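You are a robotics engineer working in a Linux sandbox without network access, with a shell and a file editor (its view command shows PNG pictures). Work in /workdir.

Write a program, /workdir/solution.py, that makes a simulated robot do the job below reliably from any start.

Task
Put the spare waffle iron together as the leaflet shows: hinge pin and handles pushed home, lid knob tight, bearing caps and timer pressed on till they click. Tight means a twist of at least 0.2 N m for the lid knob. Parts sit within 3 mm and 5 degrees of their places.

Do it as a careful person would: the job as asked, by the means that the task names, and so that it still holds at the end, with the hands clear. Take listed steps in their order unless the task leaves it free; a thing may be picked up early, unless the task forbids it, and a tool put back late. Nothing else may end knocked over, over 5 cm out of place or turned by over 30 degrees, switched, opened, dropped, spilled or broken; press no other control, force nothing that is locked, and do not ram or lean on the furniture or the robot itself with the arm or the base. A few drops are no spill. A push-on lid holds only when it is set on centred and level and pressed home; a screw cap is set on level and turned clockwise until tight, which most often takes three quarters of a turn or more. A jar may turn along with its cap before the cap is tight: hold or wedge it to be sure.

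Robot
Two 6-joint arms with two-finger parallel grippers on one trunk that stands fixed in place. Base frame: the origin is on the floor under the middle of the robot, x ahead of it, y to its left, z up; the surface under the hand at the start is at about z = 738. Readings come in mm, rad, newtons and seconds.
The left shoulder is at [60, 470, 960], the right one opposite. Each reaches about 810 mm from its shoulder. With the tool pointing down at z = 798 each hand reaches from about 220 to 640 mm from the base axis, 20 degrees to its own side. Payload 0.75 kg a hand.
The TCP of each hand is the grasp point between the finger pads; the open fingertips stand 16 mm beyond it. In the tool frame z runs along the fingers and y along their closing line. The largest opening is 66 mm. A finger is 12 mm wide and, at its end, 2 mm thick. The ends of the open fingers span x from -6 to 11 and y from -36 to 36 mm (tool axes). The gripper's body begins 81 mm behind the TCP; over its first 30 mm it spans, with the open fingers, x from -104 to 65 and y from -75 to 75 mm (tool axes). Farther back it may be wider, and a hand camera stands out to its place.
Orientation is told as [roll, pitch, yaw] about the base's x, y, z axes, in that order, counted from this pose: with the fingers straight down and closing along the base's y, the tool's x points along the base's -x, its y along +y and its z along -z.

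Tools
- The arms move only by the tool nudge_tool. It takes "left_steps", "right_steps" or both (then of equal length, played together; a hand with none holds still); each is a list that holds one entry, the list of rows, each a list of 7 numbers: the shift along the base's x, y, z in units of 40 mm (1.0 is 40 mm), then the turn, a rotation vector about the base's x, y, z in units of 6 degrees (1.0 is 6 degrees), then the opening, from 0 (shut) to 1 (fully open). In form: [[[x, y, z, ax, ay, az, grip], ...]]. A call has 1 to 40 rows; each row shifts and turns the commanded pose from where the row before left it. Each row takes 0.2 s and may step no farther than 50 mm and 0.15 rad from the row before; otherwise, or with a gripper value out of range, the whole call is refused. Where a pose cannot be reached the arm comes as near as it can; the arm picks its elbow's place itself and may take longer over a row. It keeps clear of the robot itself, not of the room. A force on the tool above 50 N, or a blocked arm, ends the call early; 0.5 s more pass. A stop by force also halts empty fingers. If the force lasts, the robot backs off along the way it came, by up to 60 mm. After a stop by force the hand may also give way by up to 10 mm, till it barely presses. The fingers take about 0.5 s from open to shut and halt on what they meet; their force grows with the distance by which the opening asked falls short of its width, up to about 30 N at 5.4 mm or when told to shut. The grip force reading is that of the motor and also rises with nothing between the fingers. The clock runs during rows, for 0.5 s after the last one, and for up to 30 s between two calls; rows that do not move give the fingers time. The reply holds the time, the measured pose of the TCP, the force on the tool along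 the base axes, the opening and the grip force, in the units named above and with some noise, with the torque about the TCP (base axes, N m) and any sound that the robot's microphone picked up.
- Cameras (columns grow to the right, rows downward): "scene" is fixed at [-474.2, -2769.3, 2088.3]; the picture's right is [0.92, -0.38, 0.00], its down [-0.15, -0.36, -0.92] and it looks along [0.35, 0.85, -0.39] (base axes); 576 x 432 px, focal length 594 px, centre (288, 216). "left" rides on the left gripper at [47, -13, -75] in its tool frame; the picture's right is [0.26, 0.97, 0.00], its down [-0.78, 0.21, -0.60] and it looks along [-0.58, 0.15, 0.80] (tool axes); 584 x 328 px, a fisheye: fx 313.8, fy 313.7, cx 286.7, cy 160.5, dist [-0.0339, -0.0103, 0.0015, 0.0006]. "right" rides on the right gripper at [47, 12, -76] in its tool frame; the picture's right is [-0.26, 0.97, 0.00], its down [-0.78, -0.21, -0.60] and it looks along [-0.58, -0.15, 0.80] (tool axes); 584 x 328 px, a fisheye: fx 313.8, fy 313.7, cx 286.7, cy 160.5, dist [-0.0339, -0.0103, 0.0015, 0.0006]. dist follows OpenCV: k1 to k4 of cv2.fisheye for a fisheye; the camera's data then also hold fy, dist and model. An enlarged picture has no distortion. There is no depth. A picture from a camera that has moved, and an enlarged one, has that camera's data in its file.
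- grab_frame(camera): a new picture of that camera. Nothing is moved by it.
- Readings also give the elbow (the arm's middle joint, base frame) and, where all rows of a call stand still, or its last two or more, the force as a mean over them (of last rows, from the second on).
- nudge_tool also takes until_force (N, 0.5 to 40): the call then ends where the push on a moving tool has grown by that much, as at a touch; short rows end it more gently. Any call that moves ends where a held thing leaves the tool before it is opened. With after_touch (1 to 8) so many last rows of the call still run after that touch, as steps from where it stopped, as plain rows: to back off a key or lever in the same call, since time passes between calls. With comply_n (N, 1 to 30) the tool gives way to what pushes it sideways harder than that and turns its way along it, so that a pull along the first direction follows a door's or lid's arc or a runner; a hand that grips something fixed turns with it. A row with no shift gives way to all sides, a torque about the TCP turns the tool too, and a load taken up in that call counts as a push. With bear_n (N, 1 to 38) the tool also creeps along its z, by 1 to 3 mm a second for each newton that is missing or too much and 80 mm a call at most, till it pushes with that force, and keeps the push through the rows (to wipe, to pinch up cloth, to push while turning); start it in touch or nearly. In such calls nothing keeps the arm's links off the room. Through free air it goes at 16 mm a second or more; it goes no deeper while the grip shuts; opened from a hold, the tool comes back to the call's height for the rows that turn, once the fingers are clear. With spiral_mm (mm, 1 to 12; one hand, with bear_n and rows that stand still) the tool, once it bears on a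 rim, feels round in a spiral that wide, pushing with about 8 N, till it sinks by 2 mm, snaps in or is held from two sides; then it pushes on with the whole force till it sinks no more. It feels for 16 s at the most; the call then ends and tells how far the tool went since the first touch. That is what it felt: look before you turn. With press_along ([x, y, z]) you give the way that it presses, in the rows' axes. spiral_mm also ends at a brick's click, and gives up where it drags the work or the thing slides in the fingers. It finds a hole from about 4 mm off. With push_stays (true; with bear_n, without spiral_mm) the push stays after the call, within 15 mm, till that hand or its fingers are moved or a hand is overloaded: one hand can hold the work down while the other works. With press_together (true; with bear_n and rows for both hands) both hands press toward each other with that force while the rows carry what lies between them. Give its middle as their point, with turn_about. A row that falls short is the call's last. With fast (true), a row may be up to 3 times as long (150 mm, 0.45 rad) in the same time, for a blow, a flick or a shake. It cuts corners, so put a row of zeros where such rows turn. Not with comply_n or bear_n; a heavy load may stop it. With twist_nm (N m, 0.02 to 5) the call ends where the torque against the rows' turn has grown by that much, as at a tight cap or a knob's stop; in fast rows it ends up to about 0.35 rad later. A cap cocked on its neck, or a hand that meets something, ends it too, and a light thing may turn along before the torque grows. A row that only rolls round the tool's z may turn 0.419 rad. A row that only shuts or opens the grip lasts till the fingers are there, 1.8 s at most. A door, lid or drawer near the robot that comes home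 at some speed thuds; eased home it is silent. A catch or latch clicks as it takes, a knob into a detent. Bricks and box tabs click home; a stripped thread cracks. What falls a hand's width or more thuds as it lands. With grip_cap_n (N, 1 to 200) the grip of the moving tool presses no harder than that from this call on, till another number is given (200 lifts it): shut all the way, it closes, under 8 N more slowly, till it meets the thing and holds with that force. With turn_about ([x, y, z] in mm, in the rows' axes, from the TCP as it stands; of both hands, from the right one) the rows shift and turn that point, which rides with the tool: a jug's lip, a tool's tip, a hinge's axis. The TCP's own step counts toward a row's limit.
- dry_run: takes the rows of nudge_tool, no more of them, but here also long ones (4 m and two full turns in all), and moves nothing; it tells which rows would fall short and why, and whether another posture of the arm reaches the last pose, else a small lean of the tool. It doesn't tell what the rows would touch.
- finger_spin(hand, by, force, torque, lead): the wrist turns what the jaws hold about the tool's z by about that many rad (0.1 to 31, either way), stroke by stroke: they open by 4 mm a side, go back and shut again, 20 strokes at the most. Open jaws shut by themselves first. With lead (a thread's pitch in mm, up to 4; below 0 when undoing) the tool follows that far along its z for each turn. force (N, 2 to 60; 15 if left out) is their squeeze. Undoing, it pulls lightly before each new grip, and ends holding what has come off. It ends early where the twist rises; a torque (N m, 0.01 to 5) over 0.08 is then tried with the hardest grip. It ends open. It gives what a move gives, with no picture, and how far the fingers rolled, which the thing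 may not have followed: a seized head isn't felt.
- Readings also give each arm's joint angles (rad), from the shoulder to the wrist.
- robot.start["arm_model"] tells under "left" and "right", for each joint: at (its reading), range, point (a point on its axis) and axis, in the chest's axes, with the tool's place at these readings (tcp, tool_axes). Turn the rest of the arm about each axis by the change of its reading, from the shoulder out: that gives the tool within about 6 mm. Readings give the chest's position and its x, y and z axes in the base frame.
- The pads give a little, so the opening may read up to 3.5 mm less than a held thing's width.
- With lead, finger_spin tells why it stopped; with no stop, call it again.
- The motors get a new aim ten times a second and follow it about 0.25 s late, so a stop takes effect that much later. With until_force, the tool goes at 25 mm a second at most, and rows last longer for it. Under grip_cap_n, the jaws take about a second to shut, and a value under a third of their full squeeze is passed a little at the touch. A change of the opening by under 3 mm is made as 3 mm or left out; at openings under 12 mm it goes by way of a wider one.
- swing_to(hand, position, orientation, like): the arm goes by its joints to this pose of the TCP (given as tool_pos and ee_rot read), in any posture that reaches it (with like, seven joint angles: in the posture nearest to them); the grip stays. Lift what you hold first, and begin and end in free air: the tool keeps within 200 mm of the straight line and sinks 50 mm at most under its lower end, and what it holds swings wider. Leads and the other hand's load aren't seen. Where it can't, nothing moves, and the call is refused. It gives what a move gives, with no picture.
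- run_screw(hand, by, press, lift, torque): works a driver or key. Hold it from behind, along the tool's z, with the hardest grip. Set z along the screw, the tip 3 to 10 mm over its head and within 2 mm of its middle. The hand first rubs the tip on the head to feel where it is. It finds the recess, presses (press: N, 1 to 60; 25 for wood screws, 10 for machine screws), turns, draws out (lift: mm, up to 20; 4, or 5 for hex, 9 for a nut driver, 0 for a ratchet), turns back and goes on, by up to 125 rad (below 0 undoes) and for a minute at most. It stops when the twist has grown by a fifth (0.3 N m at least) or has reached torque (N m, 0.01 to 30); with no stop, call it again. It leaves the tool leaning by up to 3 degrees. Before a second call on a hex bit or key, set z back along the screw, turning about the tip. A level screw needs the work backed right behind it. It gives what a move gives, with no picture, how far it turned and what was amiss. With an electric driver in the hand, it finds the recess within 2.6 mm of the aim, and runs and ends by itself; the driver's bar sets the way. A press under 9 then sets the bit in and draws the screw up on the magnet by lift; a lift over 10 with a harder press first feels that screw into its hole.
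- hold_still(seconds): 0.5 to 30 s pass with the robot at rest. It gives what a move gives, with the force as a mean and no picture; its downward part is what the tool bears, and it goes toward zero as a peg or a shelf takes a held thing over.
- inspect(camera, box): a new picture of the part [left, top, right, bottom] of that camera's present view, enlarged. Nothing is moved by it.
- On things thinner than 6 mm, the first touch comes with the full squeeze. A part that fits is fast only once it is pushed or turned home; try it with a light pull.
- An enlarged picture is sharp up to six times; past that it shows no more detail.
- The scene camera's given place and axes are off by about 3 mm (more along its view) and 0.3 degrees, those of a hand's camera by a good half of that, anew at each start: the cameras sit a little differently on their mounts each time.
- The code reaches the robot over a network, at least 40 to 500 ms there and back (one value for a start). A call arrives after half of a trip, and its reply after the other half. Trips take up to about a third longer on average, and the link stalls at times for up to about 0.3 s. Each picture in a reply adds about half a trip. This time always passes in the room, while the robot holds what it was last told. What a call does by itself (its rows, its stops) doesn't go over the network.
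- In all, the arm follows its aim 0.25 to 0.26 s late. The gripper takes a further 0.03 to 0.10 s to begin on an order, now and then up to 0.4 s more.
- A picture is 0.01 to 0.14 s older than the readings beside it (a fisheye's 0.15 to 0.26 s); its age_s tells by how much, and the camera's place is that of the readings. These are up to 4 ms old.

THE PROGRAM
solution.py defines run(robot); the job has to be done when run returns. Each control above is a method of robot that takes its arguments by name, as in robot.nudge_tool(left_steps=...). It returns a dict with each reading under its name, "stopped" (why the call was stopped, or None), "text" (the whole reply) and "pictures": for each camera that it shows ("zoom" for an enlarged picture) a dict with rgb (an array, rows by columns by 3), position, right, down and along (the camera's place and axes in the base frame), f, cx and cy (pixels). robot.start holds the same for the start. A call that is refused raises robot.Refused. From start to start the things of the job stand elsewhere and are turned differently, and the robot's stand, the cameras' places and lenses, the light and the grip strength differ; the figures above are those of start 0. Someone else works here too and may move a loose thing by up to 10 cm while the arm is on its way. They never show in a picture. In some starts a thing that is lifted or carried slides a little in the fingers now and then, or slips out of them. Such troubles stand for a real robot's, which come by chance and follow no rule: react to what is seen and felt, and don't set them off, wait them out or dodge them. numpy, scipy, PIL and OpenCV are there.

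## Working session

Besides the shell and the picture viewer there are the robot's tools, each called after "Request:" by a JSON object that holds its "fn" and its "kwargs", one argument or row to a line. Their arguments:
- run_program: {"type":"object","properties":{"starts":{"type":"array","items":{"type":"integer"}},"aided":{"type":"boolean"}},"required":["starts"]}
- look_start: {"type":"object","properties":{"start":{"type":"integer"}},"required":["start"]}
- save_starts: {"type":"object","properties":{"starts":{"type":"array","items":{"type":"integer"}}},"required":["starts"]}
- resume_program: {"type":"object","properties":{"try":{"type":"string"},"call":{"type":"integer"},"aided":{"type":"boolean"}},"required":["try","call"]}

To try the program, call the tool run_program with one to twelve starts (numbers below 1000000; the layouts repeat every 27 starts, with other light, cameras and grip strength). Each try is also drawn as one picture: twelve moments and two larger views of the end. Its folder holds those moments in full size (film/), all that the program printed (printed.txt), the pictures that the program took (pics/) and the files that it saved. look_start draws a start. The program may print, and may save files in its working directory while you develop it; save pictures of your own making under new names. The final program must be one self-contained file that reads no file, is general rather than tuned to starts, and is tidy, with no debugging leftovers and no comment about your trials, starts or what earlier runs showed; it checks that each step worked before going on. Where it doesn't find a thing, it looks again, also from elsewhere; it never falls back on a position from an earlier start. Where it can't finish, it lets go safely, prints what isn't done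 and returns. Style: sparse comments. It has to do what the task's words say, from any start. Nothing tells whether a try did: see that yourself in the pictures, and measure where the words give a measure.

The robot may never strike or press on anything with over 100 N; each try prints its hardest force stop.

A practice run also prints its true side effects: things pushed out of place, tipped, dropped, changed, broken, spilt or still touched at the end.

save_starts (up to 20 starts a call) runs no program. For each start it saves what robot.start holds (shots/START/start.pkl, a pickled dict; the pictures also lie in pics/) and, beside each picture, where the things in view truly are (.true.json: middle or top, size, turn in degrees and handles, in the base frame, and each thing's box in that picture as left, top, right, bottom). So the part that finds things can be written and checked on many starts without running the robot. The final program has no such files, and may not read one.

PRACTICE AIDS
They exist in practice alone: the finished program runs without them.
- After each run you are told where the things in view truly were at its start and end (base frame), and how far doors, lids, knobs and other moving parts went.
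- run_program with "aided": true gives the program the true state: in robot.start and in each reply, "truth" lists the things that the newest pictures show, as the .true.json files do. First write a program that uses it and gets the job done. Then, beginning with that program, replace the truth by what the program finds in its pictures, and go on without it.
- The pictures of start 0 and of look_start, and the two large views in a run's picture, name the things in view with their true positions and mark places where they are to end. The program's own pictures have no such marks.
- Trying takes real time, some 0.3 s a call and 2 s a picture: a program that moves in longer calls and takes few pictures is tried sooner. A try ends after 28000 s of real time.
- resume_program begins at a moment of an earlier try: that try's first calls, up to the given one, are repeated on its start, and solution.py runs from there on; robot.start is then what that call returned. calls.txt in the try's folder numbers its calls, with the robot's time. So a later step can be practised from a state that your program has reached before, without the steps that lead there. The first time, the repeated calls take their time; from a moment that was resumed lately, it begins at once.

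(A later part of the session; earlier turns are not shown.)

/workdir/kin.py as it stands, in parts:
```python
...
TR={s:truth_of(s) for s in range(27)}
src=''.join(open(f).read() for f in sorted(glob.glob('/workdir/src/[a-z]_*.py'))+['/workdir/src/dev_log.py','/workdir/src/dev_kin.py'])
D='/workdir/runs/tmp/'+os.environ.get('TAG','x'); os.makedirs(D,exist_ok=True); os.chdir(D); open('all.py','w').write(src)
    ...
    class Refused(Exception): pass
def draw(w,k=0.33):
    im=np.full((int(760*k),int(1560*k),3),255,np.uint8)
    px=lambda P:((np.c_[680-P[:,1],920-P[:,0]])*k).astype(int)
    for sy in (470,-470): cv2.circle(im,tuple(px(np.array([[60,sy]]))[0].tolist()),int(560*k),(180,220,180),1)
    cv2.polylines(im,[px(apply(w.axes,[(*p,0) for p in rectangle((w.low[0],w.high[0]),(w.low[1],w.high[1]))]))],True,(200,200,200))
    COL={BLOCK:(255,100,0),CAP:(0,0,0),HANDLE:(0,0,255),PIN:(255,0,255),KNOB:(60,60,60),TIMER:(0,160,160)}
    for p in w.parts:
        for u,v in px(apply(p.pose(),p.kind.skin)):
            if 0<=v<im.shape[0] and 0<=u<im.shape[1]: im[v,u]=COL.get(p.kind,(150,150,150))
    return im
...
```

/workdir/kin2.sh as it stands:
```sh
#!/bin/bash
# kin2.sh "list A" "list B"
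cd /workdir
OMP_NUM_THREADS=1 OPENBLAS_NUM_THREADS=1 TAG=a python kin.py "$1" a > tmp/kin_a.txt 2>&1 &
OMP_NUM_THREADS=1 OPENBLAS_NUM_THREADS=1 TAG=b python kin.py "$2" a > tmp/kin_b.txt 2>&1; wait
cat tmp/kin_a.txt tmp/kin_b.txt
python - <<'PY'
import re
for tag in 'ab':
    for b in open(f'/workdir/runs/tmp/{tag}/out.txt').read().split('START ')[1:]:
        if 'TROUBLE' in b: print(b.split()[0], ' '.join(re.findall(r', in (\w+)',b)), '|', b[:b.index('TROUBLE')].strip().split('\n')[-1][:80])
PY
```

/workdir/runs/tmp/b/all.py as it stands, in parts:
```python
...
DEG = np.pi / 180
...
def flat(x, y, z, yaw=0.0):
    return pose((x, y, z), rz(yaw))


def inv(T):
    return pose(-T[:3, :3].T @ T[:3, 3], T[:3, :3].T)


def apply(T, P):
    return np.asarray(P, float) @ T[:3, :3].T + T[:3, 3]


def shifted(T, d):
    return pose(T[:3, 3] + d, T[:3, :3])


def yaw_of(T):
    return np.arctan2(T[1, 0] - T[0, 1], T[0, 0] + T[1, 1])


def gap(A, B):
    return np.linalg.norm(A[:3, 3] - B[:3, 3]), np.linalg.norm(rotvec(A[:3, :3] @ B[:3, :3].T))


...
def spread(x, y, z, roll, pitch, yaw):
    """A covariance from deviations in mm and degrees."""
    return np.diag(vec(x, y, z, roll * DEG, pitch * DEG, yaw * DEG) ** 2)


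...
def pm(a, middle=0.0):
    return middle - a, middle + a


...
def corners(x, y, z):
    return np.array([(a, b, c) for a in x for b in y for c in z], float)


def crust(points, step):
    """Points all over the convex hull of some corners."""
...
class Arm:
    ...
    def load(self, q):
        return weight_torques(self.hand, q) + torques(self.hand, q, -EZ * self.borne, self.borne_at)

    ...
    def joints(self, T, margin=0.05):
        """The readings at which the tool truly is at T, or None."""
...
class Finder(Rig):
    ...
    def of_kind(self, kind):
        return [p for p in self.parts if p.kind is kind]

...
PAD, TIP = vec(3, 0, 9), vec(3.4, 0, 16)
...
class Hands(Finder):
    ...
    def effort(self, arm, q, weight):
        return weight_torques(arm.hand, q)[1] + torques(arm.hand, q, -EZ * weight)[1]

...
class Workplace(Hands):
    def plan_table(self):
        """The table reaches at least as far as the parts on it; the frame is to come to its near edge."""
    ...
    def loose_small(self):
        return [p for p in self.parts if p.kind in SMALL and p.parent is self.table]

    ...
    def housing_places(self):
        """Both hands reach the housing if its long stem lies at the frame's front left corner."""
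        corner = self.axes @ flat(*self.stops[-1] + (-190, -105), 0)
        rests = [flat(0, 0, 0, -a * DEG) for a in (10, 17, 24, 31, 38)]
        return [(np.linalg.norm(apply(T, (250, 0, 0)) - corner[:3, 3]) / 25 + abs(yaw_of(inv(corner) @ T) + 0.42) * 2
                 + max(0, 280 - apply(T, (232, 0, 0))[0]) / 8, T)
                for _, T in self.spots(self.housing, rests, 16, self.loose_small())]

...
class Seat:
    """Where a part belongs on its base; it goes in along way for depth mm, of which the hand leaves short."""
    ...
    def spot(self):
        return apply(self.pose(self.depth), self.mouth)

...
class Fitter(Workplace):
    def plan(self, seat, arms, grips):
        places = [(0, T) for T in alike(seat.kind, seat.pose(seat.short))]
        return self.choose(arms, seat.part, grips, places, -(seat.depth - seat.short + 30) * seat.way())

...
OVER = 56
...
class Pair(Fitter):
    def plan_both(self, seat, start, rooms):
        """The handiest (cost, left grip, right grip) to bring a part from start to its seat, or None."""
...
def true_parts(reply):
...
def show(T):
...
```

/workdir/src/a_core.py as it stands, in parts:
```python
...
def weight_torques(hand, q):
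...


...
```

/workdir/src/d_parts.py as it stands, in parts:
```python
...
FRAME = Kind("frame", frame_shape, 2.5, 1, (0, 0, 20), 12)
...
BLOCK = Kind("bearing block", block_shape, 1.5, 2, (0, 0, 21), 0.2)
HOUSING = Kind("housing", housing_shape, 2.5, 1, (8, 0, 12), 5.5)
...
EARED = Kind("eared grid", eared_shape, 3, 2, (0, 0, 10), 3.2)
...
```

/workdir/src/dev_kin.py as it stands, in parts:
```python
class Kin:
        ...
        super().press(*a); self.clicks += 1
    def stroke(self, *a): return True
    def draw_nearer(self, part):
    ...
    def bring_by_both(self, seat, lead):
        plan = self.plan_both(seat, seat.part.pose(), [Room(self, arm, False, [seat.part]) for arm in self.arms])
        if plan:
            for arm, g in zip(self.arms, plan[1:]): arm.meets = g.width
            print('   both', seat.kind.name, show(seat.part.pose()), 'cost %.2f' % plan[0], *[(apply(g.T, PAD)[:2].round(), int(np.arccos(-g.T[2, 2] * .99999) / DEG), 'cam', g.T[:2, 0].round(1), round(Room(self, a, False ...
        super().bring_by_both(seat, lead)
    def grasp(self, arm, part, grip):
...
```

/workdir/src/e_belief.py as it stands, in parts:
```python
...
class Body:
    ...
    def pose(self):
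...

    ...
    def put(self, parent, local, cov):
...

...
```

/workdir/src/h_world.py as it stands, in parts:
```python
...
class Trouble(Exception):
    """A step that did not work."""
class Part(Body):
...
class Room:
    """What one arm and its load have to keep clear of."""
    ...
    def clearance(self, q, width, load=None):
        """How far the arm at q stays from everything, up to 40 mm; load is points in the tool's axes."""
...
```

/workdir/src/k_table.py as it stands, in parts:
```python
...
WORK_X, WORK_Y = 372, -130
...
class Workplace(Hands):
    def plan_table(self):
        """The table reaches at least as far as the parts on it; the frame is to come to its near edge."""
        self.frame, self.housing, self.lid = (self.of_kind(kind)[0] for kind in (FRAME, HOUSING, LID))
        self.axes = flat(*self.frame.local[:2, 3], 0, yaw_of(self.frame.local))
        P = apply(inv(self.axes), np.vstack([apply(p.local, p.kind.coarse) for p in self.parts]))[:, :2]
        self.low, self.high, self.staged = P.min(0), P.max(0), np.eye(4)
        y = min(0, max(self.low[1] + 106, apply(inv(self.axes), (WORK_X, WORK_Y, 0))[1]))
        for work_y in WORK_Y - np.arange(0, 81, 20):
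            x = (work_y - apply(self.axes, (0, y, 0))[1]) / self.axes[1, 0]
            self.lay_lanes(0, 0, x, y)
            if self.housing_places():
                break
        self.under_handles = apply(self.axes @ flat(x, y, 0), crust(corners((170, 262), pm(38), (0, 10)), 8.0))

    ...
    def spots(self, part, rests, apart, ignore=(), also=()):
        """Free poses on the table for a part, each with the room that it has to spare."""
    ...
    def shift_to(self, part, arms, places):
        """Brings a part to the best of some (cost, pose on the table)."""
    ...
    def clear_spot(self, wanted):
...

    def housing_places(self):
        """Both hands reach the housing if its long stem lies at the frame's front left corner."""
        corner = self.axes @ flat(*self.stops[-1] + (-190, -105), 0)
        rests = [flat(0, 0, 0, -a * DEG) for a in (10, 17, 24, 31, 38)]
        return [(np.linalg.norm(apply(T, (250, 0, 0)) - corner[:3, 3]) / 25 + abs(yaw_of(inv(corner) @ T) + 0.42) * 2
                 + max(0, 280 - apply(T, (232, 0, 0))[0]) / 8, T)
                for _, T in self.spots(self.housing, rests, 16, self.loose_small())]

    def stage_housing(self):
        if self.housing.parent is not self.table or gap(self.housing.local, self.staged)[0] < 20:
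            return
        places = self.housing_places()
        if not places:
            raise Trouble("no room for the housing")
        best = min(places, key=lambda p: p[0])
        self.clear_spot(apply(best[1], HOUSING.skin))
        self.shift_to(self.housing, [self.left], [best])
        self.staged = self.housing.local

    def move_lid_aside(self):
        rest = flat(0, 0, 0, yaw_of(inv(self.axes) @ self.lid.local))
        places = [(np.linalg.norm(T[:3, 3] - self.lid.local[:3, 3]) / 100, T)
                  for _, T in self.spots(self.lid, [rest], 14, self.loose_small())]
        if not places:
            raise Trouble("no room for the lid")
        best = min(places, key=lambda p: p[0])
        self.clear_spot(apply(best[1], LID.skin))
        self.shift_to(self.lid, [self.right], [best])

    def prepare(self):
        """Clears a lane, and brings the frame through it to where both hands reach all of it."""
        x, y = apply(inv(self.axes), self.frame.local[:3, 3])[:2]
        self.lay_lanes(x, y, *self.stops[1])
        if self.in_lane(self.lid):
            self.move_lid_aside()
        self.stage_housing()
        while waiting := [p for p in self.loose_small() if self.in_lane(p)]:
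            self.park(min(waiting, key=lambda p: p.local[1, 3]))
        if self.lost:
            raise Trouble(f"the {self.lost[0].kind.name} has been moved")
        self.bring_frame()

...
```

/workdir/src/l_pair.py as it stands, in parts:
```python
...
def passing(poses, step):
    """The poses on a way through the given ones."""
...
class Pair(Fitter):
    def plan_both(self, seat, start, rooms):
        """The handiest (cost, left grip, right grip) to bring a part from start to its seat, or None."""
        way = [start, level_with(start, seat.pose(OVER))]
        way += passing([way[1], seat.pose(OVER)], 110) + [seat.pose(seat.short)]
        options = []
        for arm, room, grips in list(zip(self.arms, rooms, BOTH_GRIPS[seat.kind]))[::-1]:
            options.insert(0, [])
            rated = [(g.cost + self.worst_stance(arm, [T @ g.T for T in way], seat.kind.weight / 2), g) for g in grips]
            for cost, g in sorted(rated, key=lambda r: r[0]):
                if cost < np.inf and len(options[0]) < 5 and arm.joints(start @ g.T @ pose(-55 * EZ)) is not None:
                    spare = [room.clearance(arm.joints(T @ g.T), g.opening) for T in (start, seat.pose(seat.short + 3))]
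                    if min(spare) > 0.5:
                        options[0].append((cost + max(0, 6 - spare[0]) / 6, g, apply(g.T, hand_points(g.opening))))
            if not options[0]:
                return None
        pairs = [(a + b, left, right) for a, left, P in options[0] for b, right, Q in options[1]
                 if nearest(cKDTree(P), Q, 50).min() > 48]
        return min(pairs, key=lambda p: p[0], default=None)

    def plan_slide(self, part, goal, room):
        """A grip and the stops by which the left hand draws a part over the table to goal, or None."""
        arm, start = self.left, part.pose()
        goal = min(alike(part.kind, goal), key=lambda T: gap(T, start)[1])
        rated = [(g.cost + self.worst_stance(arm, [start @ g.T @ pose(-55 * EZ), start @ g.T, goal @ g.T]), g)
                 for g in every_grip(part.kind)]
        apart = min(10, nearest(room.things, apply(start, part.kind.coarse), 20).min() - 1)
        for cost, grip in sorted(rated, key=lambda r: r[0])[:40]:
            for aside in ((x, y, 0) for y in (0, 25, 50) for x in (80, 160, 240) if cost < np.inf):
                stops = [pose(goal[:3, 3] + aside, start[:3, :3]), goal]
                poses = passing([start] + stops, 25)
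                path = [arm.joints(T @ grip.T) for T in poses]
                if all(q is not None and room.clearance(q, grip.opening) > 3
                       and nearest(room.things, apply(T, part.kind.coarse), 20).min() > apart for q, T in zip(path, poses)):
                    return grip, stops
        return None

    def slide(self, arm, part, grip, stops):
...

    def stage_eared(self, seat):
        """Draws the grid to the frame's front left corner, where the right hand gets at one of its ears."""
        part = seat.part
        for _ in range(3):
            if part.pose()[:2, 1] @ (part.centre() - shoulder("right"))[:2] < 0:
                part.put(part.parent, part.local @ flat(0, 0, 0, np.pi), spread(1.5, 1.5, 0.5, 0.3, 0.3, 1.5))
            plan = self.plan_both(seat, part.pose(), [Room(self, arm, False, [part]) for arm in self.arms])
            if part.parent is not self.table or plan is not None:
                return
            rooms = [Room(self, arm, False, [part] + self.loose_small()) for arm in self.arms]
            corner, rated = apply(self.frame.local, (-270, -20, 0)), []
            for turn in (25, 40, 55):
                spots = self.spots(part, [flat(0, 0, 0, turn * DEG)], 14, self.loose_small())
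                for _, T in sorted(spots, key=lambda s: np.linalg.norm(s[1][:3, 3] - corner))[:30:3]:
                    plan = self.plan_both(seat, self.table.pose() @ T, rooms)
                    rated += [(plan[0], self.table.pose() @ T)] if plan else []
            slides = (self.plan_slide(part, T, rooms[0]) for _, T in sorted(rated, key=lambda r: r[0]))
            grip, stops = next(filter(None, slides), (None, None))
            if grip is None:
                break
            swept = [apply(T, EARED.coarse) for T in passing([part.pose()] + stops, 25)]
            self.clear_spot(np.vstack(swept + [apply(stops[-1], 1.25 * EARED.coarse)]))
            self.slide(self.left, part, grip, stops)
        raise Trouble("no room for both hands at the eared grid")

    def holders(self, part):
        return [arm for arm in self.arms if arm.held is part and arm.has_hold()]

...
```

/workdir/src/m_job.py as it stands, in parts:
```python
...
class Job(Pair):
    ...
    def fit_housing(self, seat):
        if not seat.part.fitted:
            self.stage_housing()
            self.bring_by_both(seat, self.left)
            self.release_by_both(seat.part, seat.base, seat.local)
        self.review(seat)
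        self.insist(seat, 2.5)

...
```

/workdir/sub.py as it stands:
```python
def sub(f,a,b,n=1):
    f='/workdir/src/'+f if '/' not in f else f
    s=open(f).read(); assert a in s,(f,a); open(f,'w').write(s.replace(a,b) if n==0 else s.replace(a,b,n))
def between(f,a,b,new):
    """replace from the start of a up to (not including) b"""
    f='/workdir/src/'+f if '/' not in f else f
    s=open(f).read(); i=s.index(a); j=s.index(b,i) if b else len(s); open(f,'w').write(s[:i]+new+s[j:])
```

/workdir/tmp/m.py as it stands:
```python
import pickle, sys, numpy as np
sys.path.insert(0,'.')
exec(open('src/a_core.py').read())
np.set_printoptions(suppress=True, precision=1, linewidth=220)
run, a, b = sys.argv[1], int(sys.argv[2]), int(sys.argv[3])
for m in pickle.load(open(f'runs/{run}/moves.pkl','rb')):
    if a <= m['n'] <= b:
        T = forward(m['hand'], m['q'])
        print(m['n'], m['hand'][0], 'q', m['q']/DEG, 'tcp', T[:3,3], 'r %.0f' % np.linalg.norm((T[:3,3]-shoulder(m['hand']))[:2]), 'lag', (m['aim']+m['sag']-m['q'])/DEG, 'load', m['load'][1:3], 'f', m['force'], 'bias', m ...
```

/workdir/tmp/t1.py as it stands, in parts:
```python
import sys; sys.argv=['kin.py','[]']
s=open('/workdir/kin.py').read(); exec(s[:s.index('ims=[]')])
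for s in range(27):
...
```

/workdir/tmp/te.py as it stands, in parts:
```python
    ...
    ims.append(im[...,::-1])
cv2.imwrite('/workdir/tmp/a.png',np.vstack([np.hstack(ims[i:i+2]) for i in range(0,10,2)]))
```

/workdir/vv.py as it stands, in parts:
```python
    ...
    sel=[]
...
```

```bash
cd /workdir && sed -n 1,9p kin.py > tmp/k0.py && cat >> tmp/k0.py <<'E'
class Dev(Kin,Job): pass
class Fake:
    class Refused(Exception): pass
def world(s):
    f=Fake(); f.start=pickle.load(open(f'/workdir/shots/{s}/start.pkl','rb')); w=Dev(f)
    T=true_parts(dict(truth=TR[s])); zt=T[0][1][2,3]; w.table.local[2,3]=zt
    for k,P,t in T: w.parts.append(Part(w.belief,k,w.table,shifted(P,(0,0,-zt)),spread(3,3,.15,.05,.05,1)))
    w.leaflet=apply(w.of_kind(FRAME)[0].pose(),crust(corners(pm(260),(135,345),(0,275)),12.0))
    return w
E
cat > tmp/s.py <<'E'
exec(open('/workdir/tmp/k0.py').read())
for s in (0,9,4,12,22):
    w=world(s); w.plan_table(); w.frame.local=w.axes@flat(*w.stops[-1],0)
    for b,x in zip(w.of_kind(BLOCK),(-150,150)): b.put(w.frame,flat(x,0,92),np.eye(6))
    seat=Seat(HOUSING,w.frame,flat(0,0,106),12)
    rooms=[Room(w,a,False,[w.housing]+w.loose_small()) for a in w.arms]
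    print(s,show(w.frame.pose()))
    for c,T in sorted(w.housing_places(),key=lambda p:p[0])[:40:4]:
        T=w.table.pose()@T; p=w.plan_both(seat,T,rooms)
        print('  %.2f'%c,show(T),apply(T,(232,0,0))[:2].round(),p and ('%.2f'%p[0],[(int(np.arccos(-g.T[2,2]*.99999)/DEG),round(r.clearance(a.joints(T@g.T),g.opening)),[round(float(w.effort(a,a.joints(B@g.T),k*5.5)),1) for B in (T,seat.pose(OVER),seat.pose())]) for a,r,g,k in zip(w.arms,rooms,p[1:],(.65,.35))]))
E
python tmp/s.py
```

```text
0 (372.0 -130.0 738.0 | 0.0 0.0 -84.0)
  1.09 (351.5 285.6 738.0 | 0.0 0.0 -108.0) [280.  65.] None
  1.49 (381.3 288.7 738.0 | 0.0 0.0 -115.0) [283.  78.] None
  1.69 (380.3 298.7 738.0 | 0.0 0.0 -115.0) [282.  88.] None
  1.86 (371.4 287.7 738.0 | 0.0 0.0 -108.0) [300.  67.] None
  1.93 (348.3 315.4 738.0 | 0.0 0.0 -108.0) [277.  95.] ('1.98', [(10, 32, [6.7, 11.1, 11.1]), (10, 4, [11.0, 5.8, 6.1])])
  1.98 (369.3 307.6 738.0 | 0.0 0.0 -108.0) [298.  87.] None
  2.08 (357.2 326.4 738.0 | 0.0 0.0 -108.0) [286. 106.] ('1.89', [(10, 32, [6.9, 11.1, 11.1]), (20, 1, [10.8, 5.8, 6.0])])
  2.16 (318.5 312.3 738.0 | 0.0 0.0 -101.0) [274.  85.] None
  2.26 (378.2 318.6 738.0 | 0.0 0.0 -115.0) [280. 108.] ('1.12', [(10, 32, [7.7, 11.1, 11.1]), (20, 6, [10.8, 5.8, 6.0])])
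  2.27 (380.3 298.7 738.0 | 0.0 0.0 -108.0) [309.  78.] None
9 (372.0 -130.0 736.0 | 0.0 0.0 -95.0)
  2.42 (391.9 344.1 736.0 | 0.0 0.0 -119.0) [279. 141.] ('2.13', [(20, 32, [8.5, 10.9, 11.0]), (30, 2, [11.0, 4.5, 4.8])])
  2.73 (392.7 354.1 736.0 | 0.0 0.0 -119.0) [280. 151.] ('2.16', [(20, 32, [8.5, 10.9, 11.0]), (30, 3, [11.2, 4.5, 4.8])])
  3.05 (403.6 363.2 736.0 | 0.0 0.0 -119.0) [291. 160.] ('2.06', [(20, 32, [8.7, 10.9, 11.0]), (30, 13, [11.4, 4.5, 4.8])])
  3.11 (393.6 364.0 736.0 | 0.0 0.0 -119.0) [281. 161.] ('2.33', [(20, 32, [8.5, 10.9, 11.0]), (30, 4, [11.4, 4.5, 4.8])])
  3.27 (394.5 374.0 736.0 | 0.0 0.0 -112.0) [308. 159.] ('2.09', [(20, 32, [8.2, 10.9, 11.0]), (40, 13, [11.1, 4.5, 4.9])])
  3.35 (404.4 373.1 736.0 | 0.0 0.0 -112.0) [318. 158.] ('2.09', [(20, 32, [8.4, 10.9, 11.0]), (40, 13, [11.2, 4.5, 4.9])])
  3.44 (404.4 373.1 736.0 | 0.0 0.0 -119.0) [292. 170.] ('2.14', [(20, 32, [8.8, 10.9, 11.0]), (40, 7, [11.2, 4.5, 4.9])])
  3.49 (452.5 348.8 736.0 | 0.0 0.0 -126.0) [316. 161.] ('2.11', [(20, 32, [10.1, 10.9, 11.0]), (40, 13, [11.3, 4.5, 4.9])])
  3.54 (434.3 370.5 736.0 | 0.0 0.0 -119.0) [322. 168.] ('2.16', [(20, 32, [9.4, 10.9, 11.0]), (40, 13, [11.4, 4.5, 4.9])])
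  3.60 (450.8 328.9 736.0 | 0.0 0.0 -133.0) [293. 159.] ('2.35', [(20, 32, [10.4, 10.9, 11.0]), (30, 9, [11.5, 4.5, 4.8])])
4 (424.0 -130.0 744.0 | 0.0 0.0 -90.0)
  0.31 (428.0 286.0 744.0 | 0.0 0.0 -114.0) [334.  74.] ('1.38', [(30, 31, [9.1, 11.1, 11.2]), (20, 5, [10.6, 6.3, 6.5])])
  0.70 (438.0 286.0 744.0 | 0.0 0.0 -114.0) [344.  74.] None
  0.85 (438.0 286.0 744.0 | 0.0 0.0 -121.0) [319.  87.] ('1.36', [(30, 31, [9.7, 11.1, 11.2]), (20, 14, [10.7, 6.3, 6.5])])
  0.99 (438.0 306.0 744.0 | 0.0 0.0 -114.0) [344.  94.] ('2.15', [(30, 31, [9.3, 11.1, 11.2]), (30, 2, [10.6, 6.2, 6.5])])
  1.10 (448.0 286.0 744.0 | 0.0 0.0 -114.0) [354.  74.] None
  1.18 (468.0 286.0 744.0 | 0.0 0.0 -121.0) [349.  87.] ('2.06', [(30, 31, [10.3, 11.1, 11.2]), (30, 2, [10.6, 6.2, 6.5])])
  1.20 (458.0 296.0 744.0 | 0.0 0.0 -121.0) [339.  97.] ('1.50', [(30, 31, [10.1, 11.1, 11.2]), (30, 13, [10.6, 6.2, 6.5])])
  1.42 (428.0 296.0 744.0 | 0.0 0.0 -121.0) [309.  97.] ('1.45', [(30, 31, [9.5, 11.1, 11.2]), (30, 13, [10.4, 6.2, 6.5])])
  1.48 (448.0 256.0 744.0 | 0.0 0.0 -128.0) [305.  73.] ('1.18', [(30, 31, [10.4, 11.1, 11.2]), (20, 14, [10.4, 6.3, 6.5])])
  1.53 (458.0 296.0 744.0 | 0.0 0.0 -114.0) [364.  84.] None
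12 (384.1 -130.0 747.0 | 0.0 0.0 -88.0)
  0.30 (373.4 288.7 747.0 | 0.0 0.0 -112.0) [287.  74.] ('1.03', [(20, 32, [7.7, 10.7, 10.8]), (20, 6, [10.2, 5.6, 5.8])])
  0.70 (383.4 289.0 747.0 | 0.0 0.0 -112.0) [297.  74.] None
  0.87 (372.7 308.7 747.0 | 0.0 0.0 -112.0) [286.  94.] ('1.08', [(20, 32, [7.6, 10.7, 10.8]), (20, 12, [10.6, 5.6, 5.8])])
  1.00 (424.1 270.4 747.0 | 0.0 0.0 -126.0) [288.  83.] ('1.04', [(20, 32, [9.5, 10.7, 10.8]), (20, 13, [10.4, 5.6, 5.8])])
  1.09 (434.4 260.8 747.0 | 0.0 0.0 -126.0) [298.  73.] ('1.18', [(20, 32, [9.8, 10.7, 10.8]), (30, 7, [9.9, 5.6, 5.8])])
  1.22 (393.1 299.4 747.0 | 0.0 0.0 -119.0) [281.  96.] ('1.13', [(20, 32, [8.5, 10.7, 10.8]), (20, 14, [10.6, 5.6, 5.8])])
  1.28 (414.1 270.1 747.0 | 0.0 0.0 -126.0) [278.  82.] ('1.00', [(20, 32, [9.3, 10.7, 10.8]), (20, 12, [10.4, 5.6, 5.8])])
  1.40 (382.4 319.0 747.0 | 0.0 0.0 -112.0) [295. 104.] ('1.25', [(20, 32, [7.8, 10.7, 10.8]), (30, 8, [10.4, 5.6, 5.8])])
  1.51 (413.1 300.1 747.0 | 0.0 0.0 -119.0) [301.  97.] ('1.48', [(20, 32, [8.9, 10.7, 10.8]), (20, 4, [10.8, 5.6, 5.8])])
  1.60 (444.1 271.1 747.0 | 0.0 0.0 -126.0) [308.  83.] ('2.00', [(20, 28, [10.0, 10.7, 10.8]), (30, 1, [10.2, 5.6, 5.8])])
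22 (376.1 -130.0 749.0 | 0.0 0.0 -91.0)
  0.30 (387.4 288.5 749.0 | 0.0 0.0 -115.0) [289.  78.] ('1.03', [(20, 32, [8.1, 10.8, 10.8]), (20, 6, [10.3, 5.1, 5.3])])
  0.69 (426.9 257.8 749.0 | 0.0 0.0 -129.0) [281.  77.] ('0.97', [(20, 32, [9.8, 10.8, 10.8]), (20, 14, [10.3, 5.1, 5.3])])
  0.86 (387.8 308.5 749.0 | 0.0 0.0 -115.0) [290.  98.] ('1.16', [(20, 32, [8.1, 10.8, 10.8]), (20, 12, [10.7, 5.1, 5.3])])
  1.07 (397.8 308.3 749.0 | 0.0 0.0 -115.0) [300.  98.] ('1.60', [(20, 32, [8.3, 10.8, 10.8]), (30, 4, [10.3, 5.0, 5.3])])
  1.22 (407.6 298.1 749.0 | 0.0 0.0 -122.0) [285. 101.] ('1.21', [(20, 32, [8.9, 10.8, 10.8]), (20, 14, [10.7, 5.1, 5.3])])
  1.36 (407.8 308.1 749.0 | 0.0 0.0 -115.0) [310.  98.] None
  1.46 (437.2 277.6 749.0 | 0.0 0.0 -122.0) [314.  81.] None
  1.58 (437.4 287.6 749.0 | 0.0 0.0 -122.0) [314.  91.] None
  1.64 (388.1 328.5 749.0 | 0.0 0.0 -115.0) [290. 118.] ('1.31', [(20, 32, [8.1, 10.8, 10.8]), (30, 13, [10.6, 5.0, 5.3])])
  1.75 (398.1 328.3 749.0 | 0.0 0.0 -115.0) [300. 118.] ('1.32', [(20, 32, [8.3, 10.8, 10.8]), (30, 11, [10.7, 5.0, 5.3])])
```

```bash
cd /workdir && cat > tmp/s.py <<'E'
import pickle,glob,numpy as np
exec(open('src/a_core.py').read())
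rows=[]
for f in sorted(glob.glob('runs/0[2-4]*/moves.pkl')):
    M=pickle.load(open(f,'rb'))
    if not M: continue
    last={}
    for m in M:
        h=m['hand']; p=last.get(h); last[h]=m
        if p is None: continue
        own=weight_torques(h,m['q'])[1]; own0=weight_torques(h,p['q'])[1]
        want=(m['aim']+m['sag']+m['bias']-p['q'])[1]/DEG; got=(m['q']-p['q'])[1]/DEG
        ld=m['load'][1]-own+max(own,own0)
        if want<-1.5 and ld>10.35 and (own>=own0-0.3 or m['load'][1]-own<0.2): rows.append((ld,f[5:-10],m['n'],h[0],m['load'][1]-own,want,got))
for r in sorted(rows)[::-1][:45]: print('%.2f %s c%d %s borne %.1f want %.1f got %.1f'%r, 'STALL' if r[-1]-r[-2]>2 else '')
E
python tmp/s.py
```

```text
12.18 040_start4 c140 l borne 2.0 want -2.5 got -2.0 
12.18 040_start4 c138 l borne 2.0 want -3.8 got -2.0 
11.54 037_start6 c833 l borne 1.3 want -1.6 got 0.0 
11.48 037_start4 c315 r borne 1.4 want -4.3 got -3.2 
11.47 037_start17 c431 r borne 1.4 want -3.4 got -0.8 STALL
11.45 037_start17 c462 r borne 1.4 want -3.3 got -0.6 STALL
11.40 037_start22 c804 l borne 1.3 want -2.5 got -0.1 STALL
11.38 037_start17 c435 r borne 1.3 want -2.1 got -2.1 
11.37 037_start0 c324 r borne 1.4 want -3.8 got -2.6 
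11.37 037_start17 c442 r borne 1.4 want -2.3 got -1.2 
11.37 037_start6 c820 l borne 1.3 want -3.8 got -1.0 STALL
11.37 037_start6 c829 l borne 1.3 want -1.6 got -0.1 
11.36 037_start17 c437 r borne 1.4 want -3.3 got -1.1 STALL
11.35 037_start17 c365 r borne 1.4 want -3.6 got -2.3 
11.34 037_start17 c440 r borne 1.4 want -2.9 got -1.2 
11.33 037_start17 c367 r borne 1.4 want -2.0 got -0.2 
11.33 037_start22 c797 l borne 1.3 want -4.1 got -0.3 STALL
11.32 037_start17 c483 r borne 1.4 want -3.2 got -1.9 
11.32 037_start6 c794 l borne 1.4 want -4.3 got -3.0 
11.31 037_start6 c702 l borne 1.3 want -3.9 got -1.1 STALL
11.30 037_start2 c628 l borne 1.3 want -2.5 got -2.5 
11.29 037_start17 c348 r borne 1.4 want -3.7 got -0.4 STALL
11.29 037_start6 c663 l borne 1.3 want -3.9 got -0.9 STALL
11.29 037_start22 c747 l borne 1.3 want -4.1 got -0.3 STALL
11.28 037_start22 c704 l borne 1.3 want -2.6 got 0.0 STALL
11.25 037_start17 c388 r borne 1.3 want -3.7 got -0.6 STALL
11.24 037_start22 c695 l borne 1.3 want -4.1 got -0.7 STALL
11.23 037_start6 c670 l borne 1.3 want -2.2 got -0.6 
11.20 037_start2 c621 l borne 1.3 want -3.9 got -2.2 
11.20 037_start6 c786 l borne 1.3 want -4.2 got -2.4 
11.18 035_start24 c269 r borne 1.3 want -3.4 got -2.4 
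11.12 037_start9 c363 r borne 1.2 want -3.4 got -2.2 
11.09 037_start2 c724 l borne 1.3 want -3.9 got -2.4 
11.07 037_start2 c726 l borne 1.3 want -7.3 got -7.3 
11.06 037_start6 c717 l borne 1.3 want -1.8 got -1.8 
11.06 037_start2 c693 l borne 1.3 want -3.9 got -2.5 
11.03 037_start2 c658 l borne 1.3 want -3.9 got -2.0 
11.01 037_start2 c696 l borne 1.3 want -8.3 got -8.3 
10.99 035_start24 c651 l borne 1.4 want -10.0 got -11.3 
10.96 037_start4 c73 l borne 2.5 want -4.1 got -2.8 
10.96 037_start0 c772 l borne 1.2 want -4.0 got -1.2 STALL
10.95 037_start2 c278 r borne 1.2 want -3.4 got -2.0 
10.92 024_start24 c552 l borne 1.4 want -10.1 got -11.2 
10.90 035_start24 c611 l borne 1.4 want -7.8 got -8.9 
10.90 035_start24 c609 l borne 1.3 want -3.9 got -2.6 
```

```bash
cd /workdir && cat > tmp/s.py <<'E'
exec(open('/workdir/tmp/k0.py').read())
src=open('/workdir/kin.py').read(); exec(src[src.index('def draw'):src.index('ims=[]')])
ims=[]
for s in range(27):
    w=world(s); w.plan_table(); im=draw(w,0.26); F=w.frame.local
    places=sorted(w.housing_places(),key=lambda p:p[0])[:36:3]
    w.frame.local=w.axes@flat(*w.stops[-1],0)
    for b,x in zip(w.of_kind(BLOCK),(-150,150)): b.put(w.frame,flat(x,0,92),np.eye(6))
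    seat=Seat(HOUSING,w.frame,flat(0,0,106),12)
    rooms=[Room(w,a,False,[w.housing]+w.loose_small()) for a in w.arms]
    R=[]
    for c,T in places:
        T=w.table.pose()@T; p=w.plan_both(seat,T,rooms)
        if p: R.append((p[0],T,p))
    if R:
        c,T,p=min(R,key=lambda r:r[0])
        print(s,w.frame.pose()[:2,3].round(),len(R),'%.2f'%c,T[:2,3].round(),round(yaw_of(T)/DEG),apply(T,(232,0,0))[:2].round(),[(round(r.clearance(a.joints(T@g.T),g.opening)),round(float(w.effort(a,a.joints(B@g.T),k*5.5)),1)) for a,r,g,k,B in zip(w.arms,rooms,p[1:],(.65,.35),(seat.pose(OVER),T))])
    else: print(s,'none')
    cv2.putText(im,'%d'%s,(5,15),0,0.5,(0,0,0)); ims.append(im)
cv2.imwrite('/workdir/tmp/a.png',np.vstack([np.hstack(ims[i:i+3]) for i in range(0,15,3)]))
E
rm -f tmp/a.png; python tmp/s.py
```

```text
0 [ 372. -130.] 4 1.68 [402. 281.] -122 [279.  84.] [(32, 11.1), (1, 10.4)]
1 [ 405. -130.] 10 0.86 [405. 253.] -123 [279.  58.] [(32, 10.9), (11, 10.4)]
2 [ 372. -130.] 10 0.95 [375. 294.] -115 [277.  84.] [(32, 10.7), (13, 10.4)]
3 [ 400. -130.] 12 0.99 [434. 255.] -128 [291.  72.] [(32, 11.2), (13, 10.3)]
4 [ 424. -130.] 10 1.33 [458. 266.] -128 [315.  83.] [(31, 11.1), (14, 10.7)]
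5 [ 441. -130.] 10 1.60 [460. 277.] -123 [333.  83.] [(31, 11.1), (14, 10.8)]
6 [ 395. -130.] 11 1.08 [443. 253.] -130 [293.  76.] [(32, 11.2), (13, 10.4)]
7 [ 378. -130.] 12 1.42 [376. 348.] -112 [289. 133.] [(32, 10.7), (13, 10.9)]
8 [ 372. -130.] 11 1.21 [445. 268.] -133 [287.  99.] [(32, 10.9), (6, 10.4)]
9 [ 372. -130.] 11 1.90 [423. 351.] -119 [310. 149.] [(32, 10.9), (13, 11.3)]
10 [ 388. -130.] 9 1.04 [378. 289.] -112 [291.  74.] [(32, 10.8), (6, 10.3)]
11 [ 372. -130.] 12 1.43 [409. 325.] -121 [290. 127.] [(32, 11.1), (11, 10.8)]
12 [ 384. -130.] 11 0.96 [425. 250.] -126 [288.  63.] [(32, 10.7), (8, 10.1)]
13 [ 379. -130.] 4 0.95 [347. 289.] -109 [271.  70.] [(32, 10.6), (6, 10.5)]
14 [ 372. -130.] 11 1.07 [415. 282.] -121 [295.  83.] [(32, 11.1), (14, 10.5)]
15 [ 377. -130.] 10 1.04 [395. 289.] -116 [294.  80.] [(32, 10.8), (6, 10.4)]
16 [ 378. -130.] 11 0.98 [410. 272.] -125 [277.  82.] [(32, 10.9), (12, 10.3)]
17 [ 377. -130.] 9 0.96 [394. 279.] -120 [278.  79.] [(32, 10.7), (12, 10.3)]
18 [ 372. -130.] 11 0.98 [394. 285.] -119 [282.  82.] [(32, 10.9), (14, 10.4)]
19 [ 435. -130.] 9 1.11 [433. 249.] -124 [303.  56.] [(31, 11.1), (9, 10.1)]
20 [ 372. -130.] 12 1.44 [419. 314.] -123 [292. 119.] [(32, 11.2), (13, 10.7)]
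21 [ 372. -130.] 10 1.07 [457. 243.] -134 [296.  76.] [(32, 11.0), (9, 10.4)]
22 [ 376. -130.] 9 0.95 [427. 248.] -129 [281.  67.] [(32, 10.8), (8, 10.1)]
23 [ 372. -130.] 9 0.96 [397. 278.] -120 [281.  77.] [(32, 10.6), (8, 10.3)]
24 [ 401. -130.] 11 0.85 [404. 254.] -122 [281.  58.] [(23, 10.8), (10, 10.4)]
25 [ 393. -130.] 7 1.04 [460. 247.] -130 [311.  70.] [(32, 11.2), (8, 10.4)]
26 [ 407. -130.] 9 1.09 [411. 252.] -128 [268.  69.] [(32, 11.3), (12, 10.5)]
```

View /workdir/tmp/a.png

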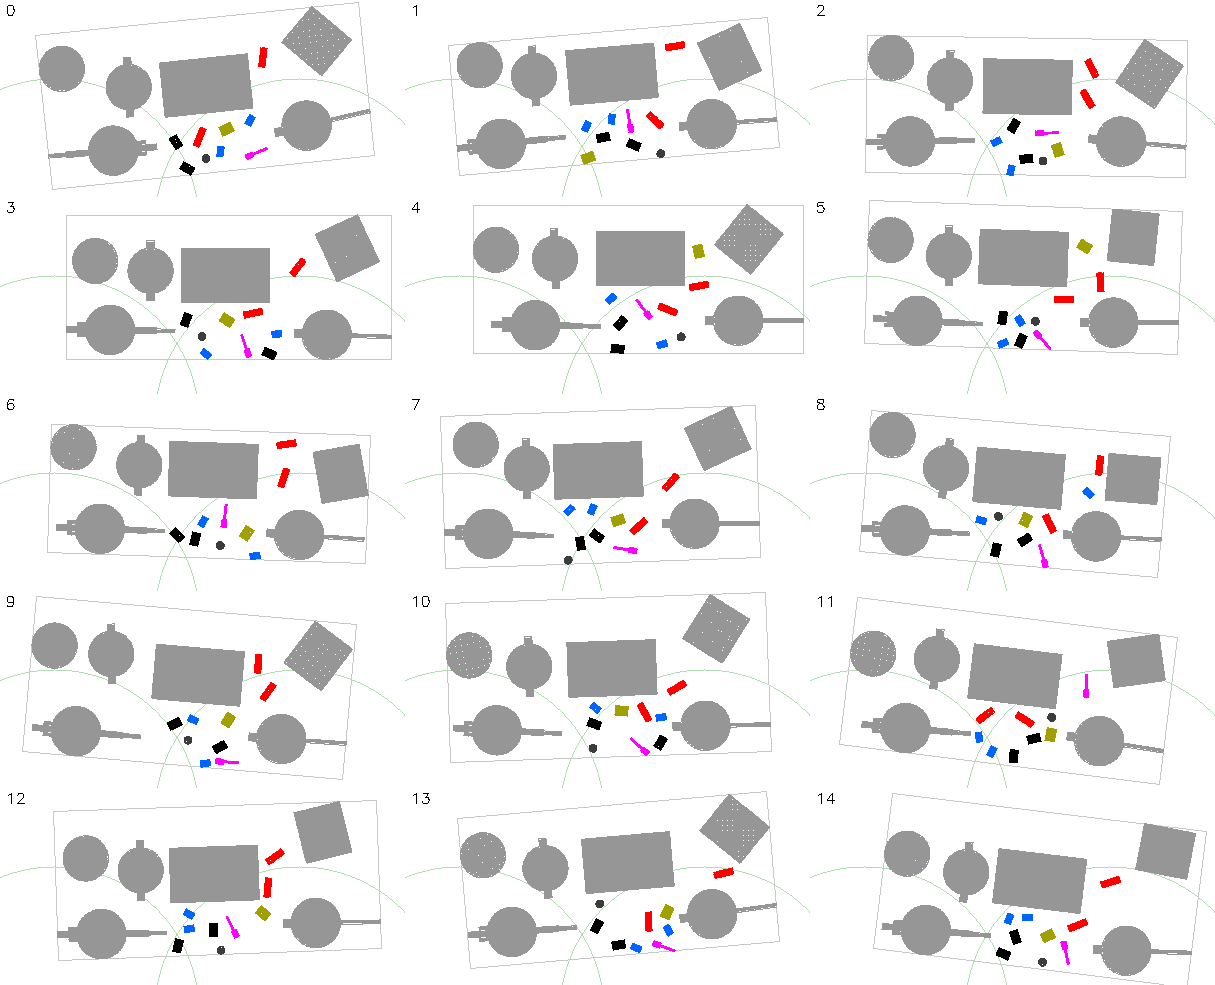

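```bash
cd /workdir && cat > tmp/p.py <<'E'
from sub import *
sub('k_table.py',"apply(inv(self.axes), (WORK_X, WORK_Y, 0))[1]))","apply(inv(self.axes), (WORK_X, WORK_Y + 150, 0))[1]))")
sub('k_table.py',"(-190, -105), 0)","(-190, -115), 0)")
sub('k_table.py',"(10, 17, 24, 31, 38)]","(17, 24, 31, 38, 45)]")
sub('k_table.py',"@ T) + 0.42) * 2","@ T) + 0.54) * 2")
between('k_table.py','    def stage_housing','    def move_lid_aside','''    def move_large(self, part, arm, places):
        if not places:
            raise Trouble(f"no room for the {part.kind.name}")
        best = min(places, key=lambda p: p[0])
        self.clear_spot(apply(best[1], part.kind.skin))
        self.shift_to(part, [arm], [best])

''')
between('k_table.py','    def move_lid_aside','    def prepare','''    def lid_places(self):
        rest = flat(0, 0, 0, yaw_of(inv(self.axes) @ self.lid.local))
        return [(np.linalg.norm(T[:3, 3] - self.lid.local[:3, 3]) / 100, T)
                for _, T in self.spots(self.lid, [rest], 14, self.loose_small())]

''')
sub('k_table.py','''            self.move_lid_aside()
        self.stage_housing()
''','''            self.move_large(self.lid, self.right, self.lid_places())
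        if gap(self.housing.local, self.staged)[0] > 20:
            self.move_large(self.housing, self.left, self.housing_places())
            self.staged = self.housing.local
''')
sub('l_pair.py','''    def plan_both(self, seat, start, rooms):
        """The handiest (cost, left grip, right grip) to bring a part from start to its seat, or None."""
''','''    def plan_both(self, seat, start, rooms=None):
        """The handiest (cost, left grip, right grip) to bring a part from start to its seat, or None."""
        rooms = rooms or [Room(self, arm, False, [seat.part]) for arm in self.arms]
''')
sub('l_pair.py',"plan = self.plan_both(seat, part.pose(), [Room(self, arm, False, [part]) for arm in self.arms])\n        if plan is None","plan = self.plan_both(seat, part.pose())\n        if plan is None")
sub('l_pair.py','''    def plan_slide(self, part, goal, room):''','''    def better_places(self, seat, places):
        """Those poses on the table from which both hands take a part clearly more easily than from where it lies."""
        if seat.part.parent is not self.table:
            return []
        now = self.plan_both(seat, seat.part.pose())
        rooms = [Room(self, arm, False, [seat.part] + self.loose_small()) for arm in self.arms]
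        plans = [(self.plan_both(seat, self.table.pose() @ T, rooms), T) for T in places]
        return sorted(((plan[0], T) for plan, T in plans if plan and (not now or plan[0] < now[0] - 0.6)), key=lambda p: p[0])

    def stage_housing(self, seat):
        places = self.better_places(seat, [T for _, T in sorted(self.housing_places(), key=lambda p: p[0])[:72:3]])
        if places:
            self.move_large(self.housing, self.left, places)

    def plan_slide(self, part, goal, room):''')
between('l_pair.py','    def stage_eared','    def holders','''    def stage_eared(self, seat):
        """Draws the grid to the frame's front left corner, where the right hand gets at one of its ears."""
        part, corner = seat.part, apply(self.frame.local, (-270, -20, 0))
        places = [T for turn in (25, 40, 55) for _, T in sorted(
            self.spots(part, [flat(0, 0, 0, turn * DEG)], 14, self.loose_small()),
            key=lambda spot: np.linalg.norm(spot[1][:3, 3] - corner))[:40:4]]
        self.face_right(part)
        room = Room(self, self.left, False, [part] + self.loose_small())
        for _, T in self.better_places(seat, places):
            if plan := self.plan_slide(part, self.table.pose() @ T, room):
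                swept = [apply(B, EARED.coarse) for B in passing([part.pose()] + plan[1], 25)]
                self.clear_spot(np.vstack(swept + [apply(T, 1.25 * EARED.coarse)]))
                self.slide(self.left, part, *plan)
                return self.face_right(part)

    def face_right(self, part):
        """Both ears are alike; the one that the right hand takes counts as the front one."""
        if part.pose()[:2, 1] @ (1, 0.5) < 0:
            part.put(part.parent, part.local @ flat(0, 0, 0, np.pi), spread(1.5, 1.5, 0.5, 0.3, 0.3, 1.5))

''')
sub('l_pair.py',"max(0, 6 - spare[0]) / 6","max(0, 9 - spare[0]) / 12")
sub('m_job.py',"self.stage_housing()","self.stage_housing(seat)")
sub('dev_kin.py',"plan = self.plan_both(seat, seat.part.pose(), [Room(self, arm, False, [seat.part]) for arm in self.arms])","plan = self.plan_both(seat, seat.part.pose())")
between('dev_kin.py',"            print('   both'","        super().bring_by_both","""            print('   both', seat.kind.name[:5], seat.part.pose()[:2, 3].round(), round(yaw_of(seat.part.pose()) / DEG), '%.1f' % plan[0], *[(int(apply(g.T, PAD)[0]), round(np.arccos(-g.T[2, 2] * .99999) / DEG), round(Room(self, a, False, [seat.part]).clearance(a.joints(seat.part.pose() @ g.T), g.opening)), round(float(self.effort(a, a.joints(B @ g.T), seat.kind.weight / 2)), 1)) for a, g, B in zip(self.arms, plan[1:], (seat.pose(), seat.part.pose()))], end='')
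""")
sub('dev_kin.py',"    def stroke(self","    def move_large(self, part, *a):\n        print(' mv', part.kind.name[:3], end=''); super().move_large(part, *a)\n    def stroke(self")
E
PYTHONPATH=. python tmp/p.py && (./kin2.sh "range(0,27,2)" "range(1,27,2)" > tmp/kin_all.txt 2>&1 &) ; sleep 5; sed -n '/take bearing block/,$p' runs/037_start12/out.txt | grep -n "" | sed -n 1,3p; grep -n "v20[0-9]\|v21[0-5]\|c20[0-9]\|c21[0-5]\|call 2[01]" runs/037_start12/out.txt | grep -i "block\|adv\|call\|take\|LOST" | cut -c1-170; sed -n '200,215p' runs/037_start12/calls.txt | tr '\n' ';'
```

```text
1:== take bearing block right c191 r 533 tilt 0 slant 0
2:    v193 r bearing block ok  m0.77 n188 s 0.6 d(0.6 1.1 0.3 | 0.0 -0.0 0.1) err [-3.64  6.62 -3.09] 1.1
3:    v193 r frame         ok  m0.70 n229 s 6.0 d(-0.9 1.4 0.8 | 0.0 0.1 0.0) err [-2.54  8.23 -3.02] 1.3
270:    v201 r bearing block ok  m0.84 n182 s 0.6 d(0.1 0.1 -0.8 | 0.1 -0.5 -0.3) err [-3.97  5.23 -3.86] 1.1
272:    v204 r bearing block ok  m0.85 n183 s 0.2 d(0.0 -0.2 -0.5 | -0.2 0.6 -0.1) err [ 3.81  5.21 -2.17] 0.3
273:      adv c206 r F0.0 left 4.0 off (-1.0 -0.9 4.0 | 0.1 -0.2 -0.0) w37.0 f[2. 0. 4.] dq[-0.2  1.7 -0.2  0.2 -0.2 -0.3]
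274:      adv c207 r F0.0 left 0.3 off (-0.6 -1.0 0.3 | 0.2 -0.1 -0.4) w37.0 f[-8.  4.  5.] dq[ 0.1  1.7 -0.6 -0.1 -0.5 -0.3]
275:      adv c208 r F2.0 left 0.1 off (0.5 -1.4 0.1 | -0.1 -0.3 -0.4) w37.0 f[-4.  1.  7.] dq[ 0.   1.9 -0.5  0.  -0.2 -0.4]
276:    v213 r bearing block BAD m0.32 n198 s28.5 d(16.3 9.1 -0.2 | -0.0 -0.1 1.0) err [  6.42  -5.58 -56.02] 0.9
277:    v213 r bearing block BAD m0.35 n191 s12.2 d(26.7 9.1 -0.4 | -0.0 0.0 -0.3) err [  6.42  -5.58 -56.02] 0.9
278:    v213 r bearing block BAD m0.31 n187 s 1.6 d(18.3 14.1 -0.1 | -0.0 -0.0 12.8) err [  6.42  -5.58 -56.02] 0.9
279:LOST c213 bearing block
280:TROUBLE c213 Trouble('the bearing block is not where it was') | prepare park shift_to set_down sight
281:=== look right [ 498. -653.  764.] turn 0 c213 cpu 89 ['bearing block']
200 426.5 s nudge_tool;201 426.7 s grab_frame;202 436.8 s nudge_tool;203 439.2 s nudge_tool;204 439.4 s grab_frame;205 441.6 s nudge_tool;206 443.1 s nudge_tool;207 444.7 s nudge_tool;208 446.1 s nudge_tool;209 447.2 s nudge_tool;210 448.9 s nudge_tool;211 451.5 s nudge_tool;212 453.4 s nudge_tool;213 453.7 s grab_frame;214 456.7 s nudge_tool;215 456.9 s grab_frame;
```

```bash
cd /workdir && rm -f tmp/a.png; python vv.py 037_start12 2 1 204 213 215 217; python tmp/m.py 037_start12 206 212 | cut -c1-200
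```

```text
4
206 r q [-24.2  37.8  88.1   2.5  54.1 -24.7] tcp [ 495.4 -658.   784.6] r 474 lag [-0.2  1.7 -0.2  0.2 -0.2 -0.3] load [8.1 3.2] f [2.1 0.  3.6] bias [-0.8  0.2]
207 r q [-24.2  38.3  87.9   2.6  53.9 -24.4] tcp [ 495.8 -658.1  781. ] r 475 lag [ 0.1  1.7 -0.6 -0.1 -0.5 -0.3] load [8.1 3.2] f [-8.2  3.6  5. ] bias [-0.8  0.2]
208 r q [-24.2  38.4  87.9   2.5  53.6 -24.3] tcp [ 496.8 -658.6  780.7] r 476 lag [ 0.   1.9 -0.5  0.  -0.2 -0.4] load [8.1 3.2] f [-4.1  1.   6.9] bias [-0.8  0.2]
209 r q [-24.2  38.4  87.9   2.5  53.6 -24.3] tcp [ 496.8 -658.7  780.8] r 476 lag [-0.1  0.8 -0.2  0.1 -0.4 -0.4] load [8.  3.1] f [-4.8  2.4  0.1] bias [-0.8  0.2]
210 r q [-24.2  38.3  87.9   2.6  53.4 -24.5] tcp [ 497.6 -658.8  781. ] r 477 lag [-0.1  0.9 -0.2 -0.1 -0.1 -0.2] load [8.  3.2] f [ 3.3 -0.9  0.1] bias [-0.8  0.2]
211 r q [-24.5  35.4  87.1   2.5  57.4 -24.5] tcp [ 496.5 -660.4  809. ] r 476 lag [-0.1 -0.3 -0.3  0.2 -0.4 -0.2] load [8.  3.3] f [ 1.7 -0.3 -7. ] bias [-0.8  0.2]
212 r q [-24.6  33.   86.2   2.6  61.  -24.7] tcp [ 495.3 -661.   833.4] r 475 lag [-0.2 -0.  -0.5  0.  -0.4 -0.1] load [7.9 3.4] f [ 2.6 -0.8 -7.3] bias [-0.8  0.2]
```

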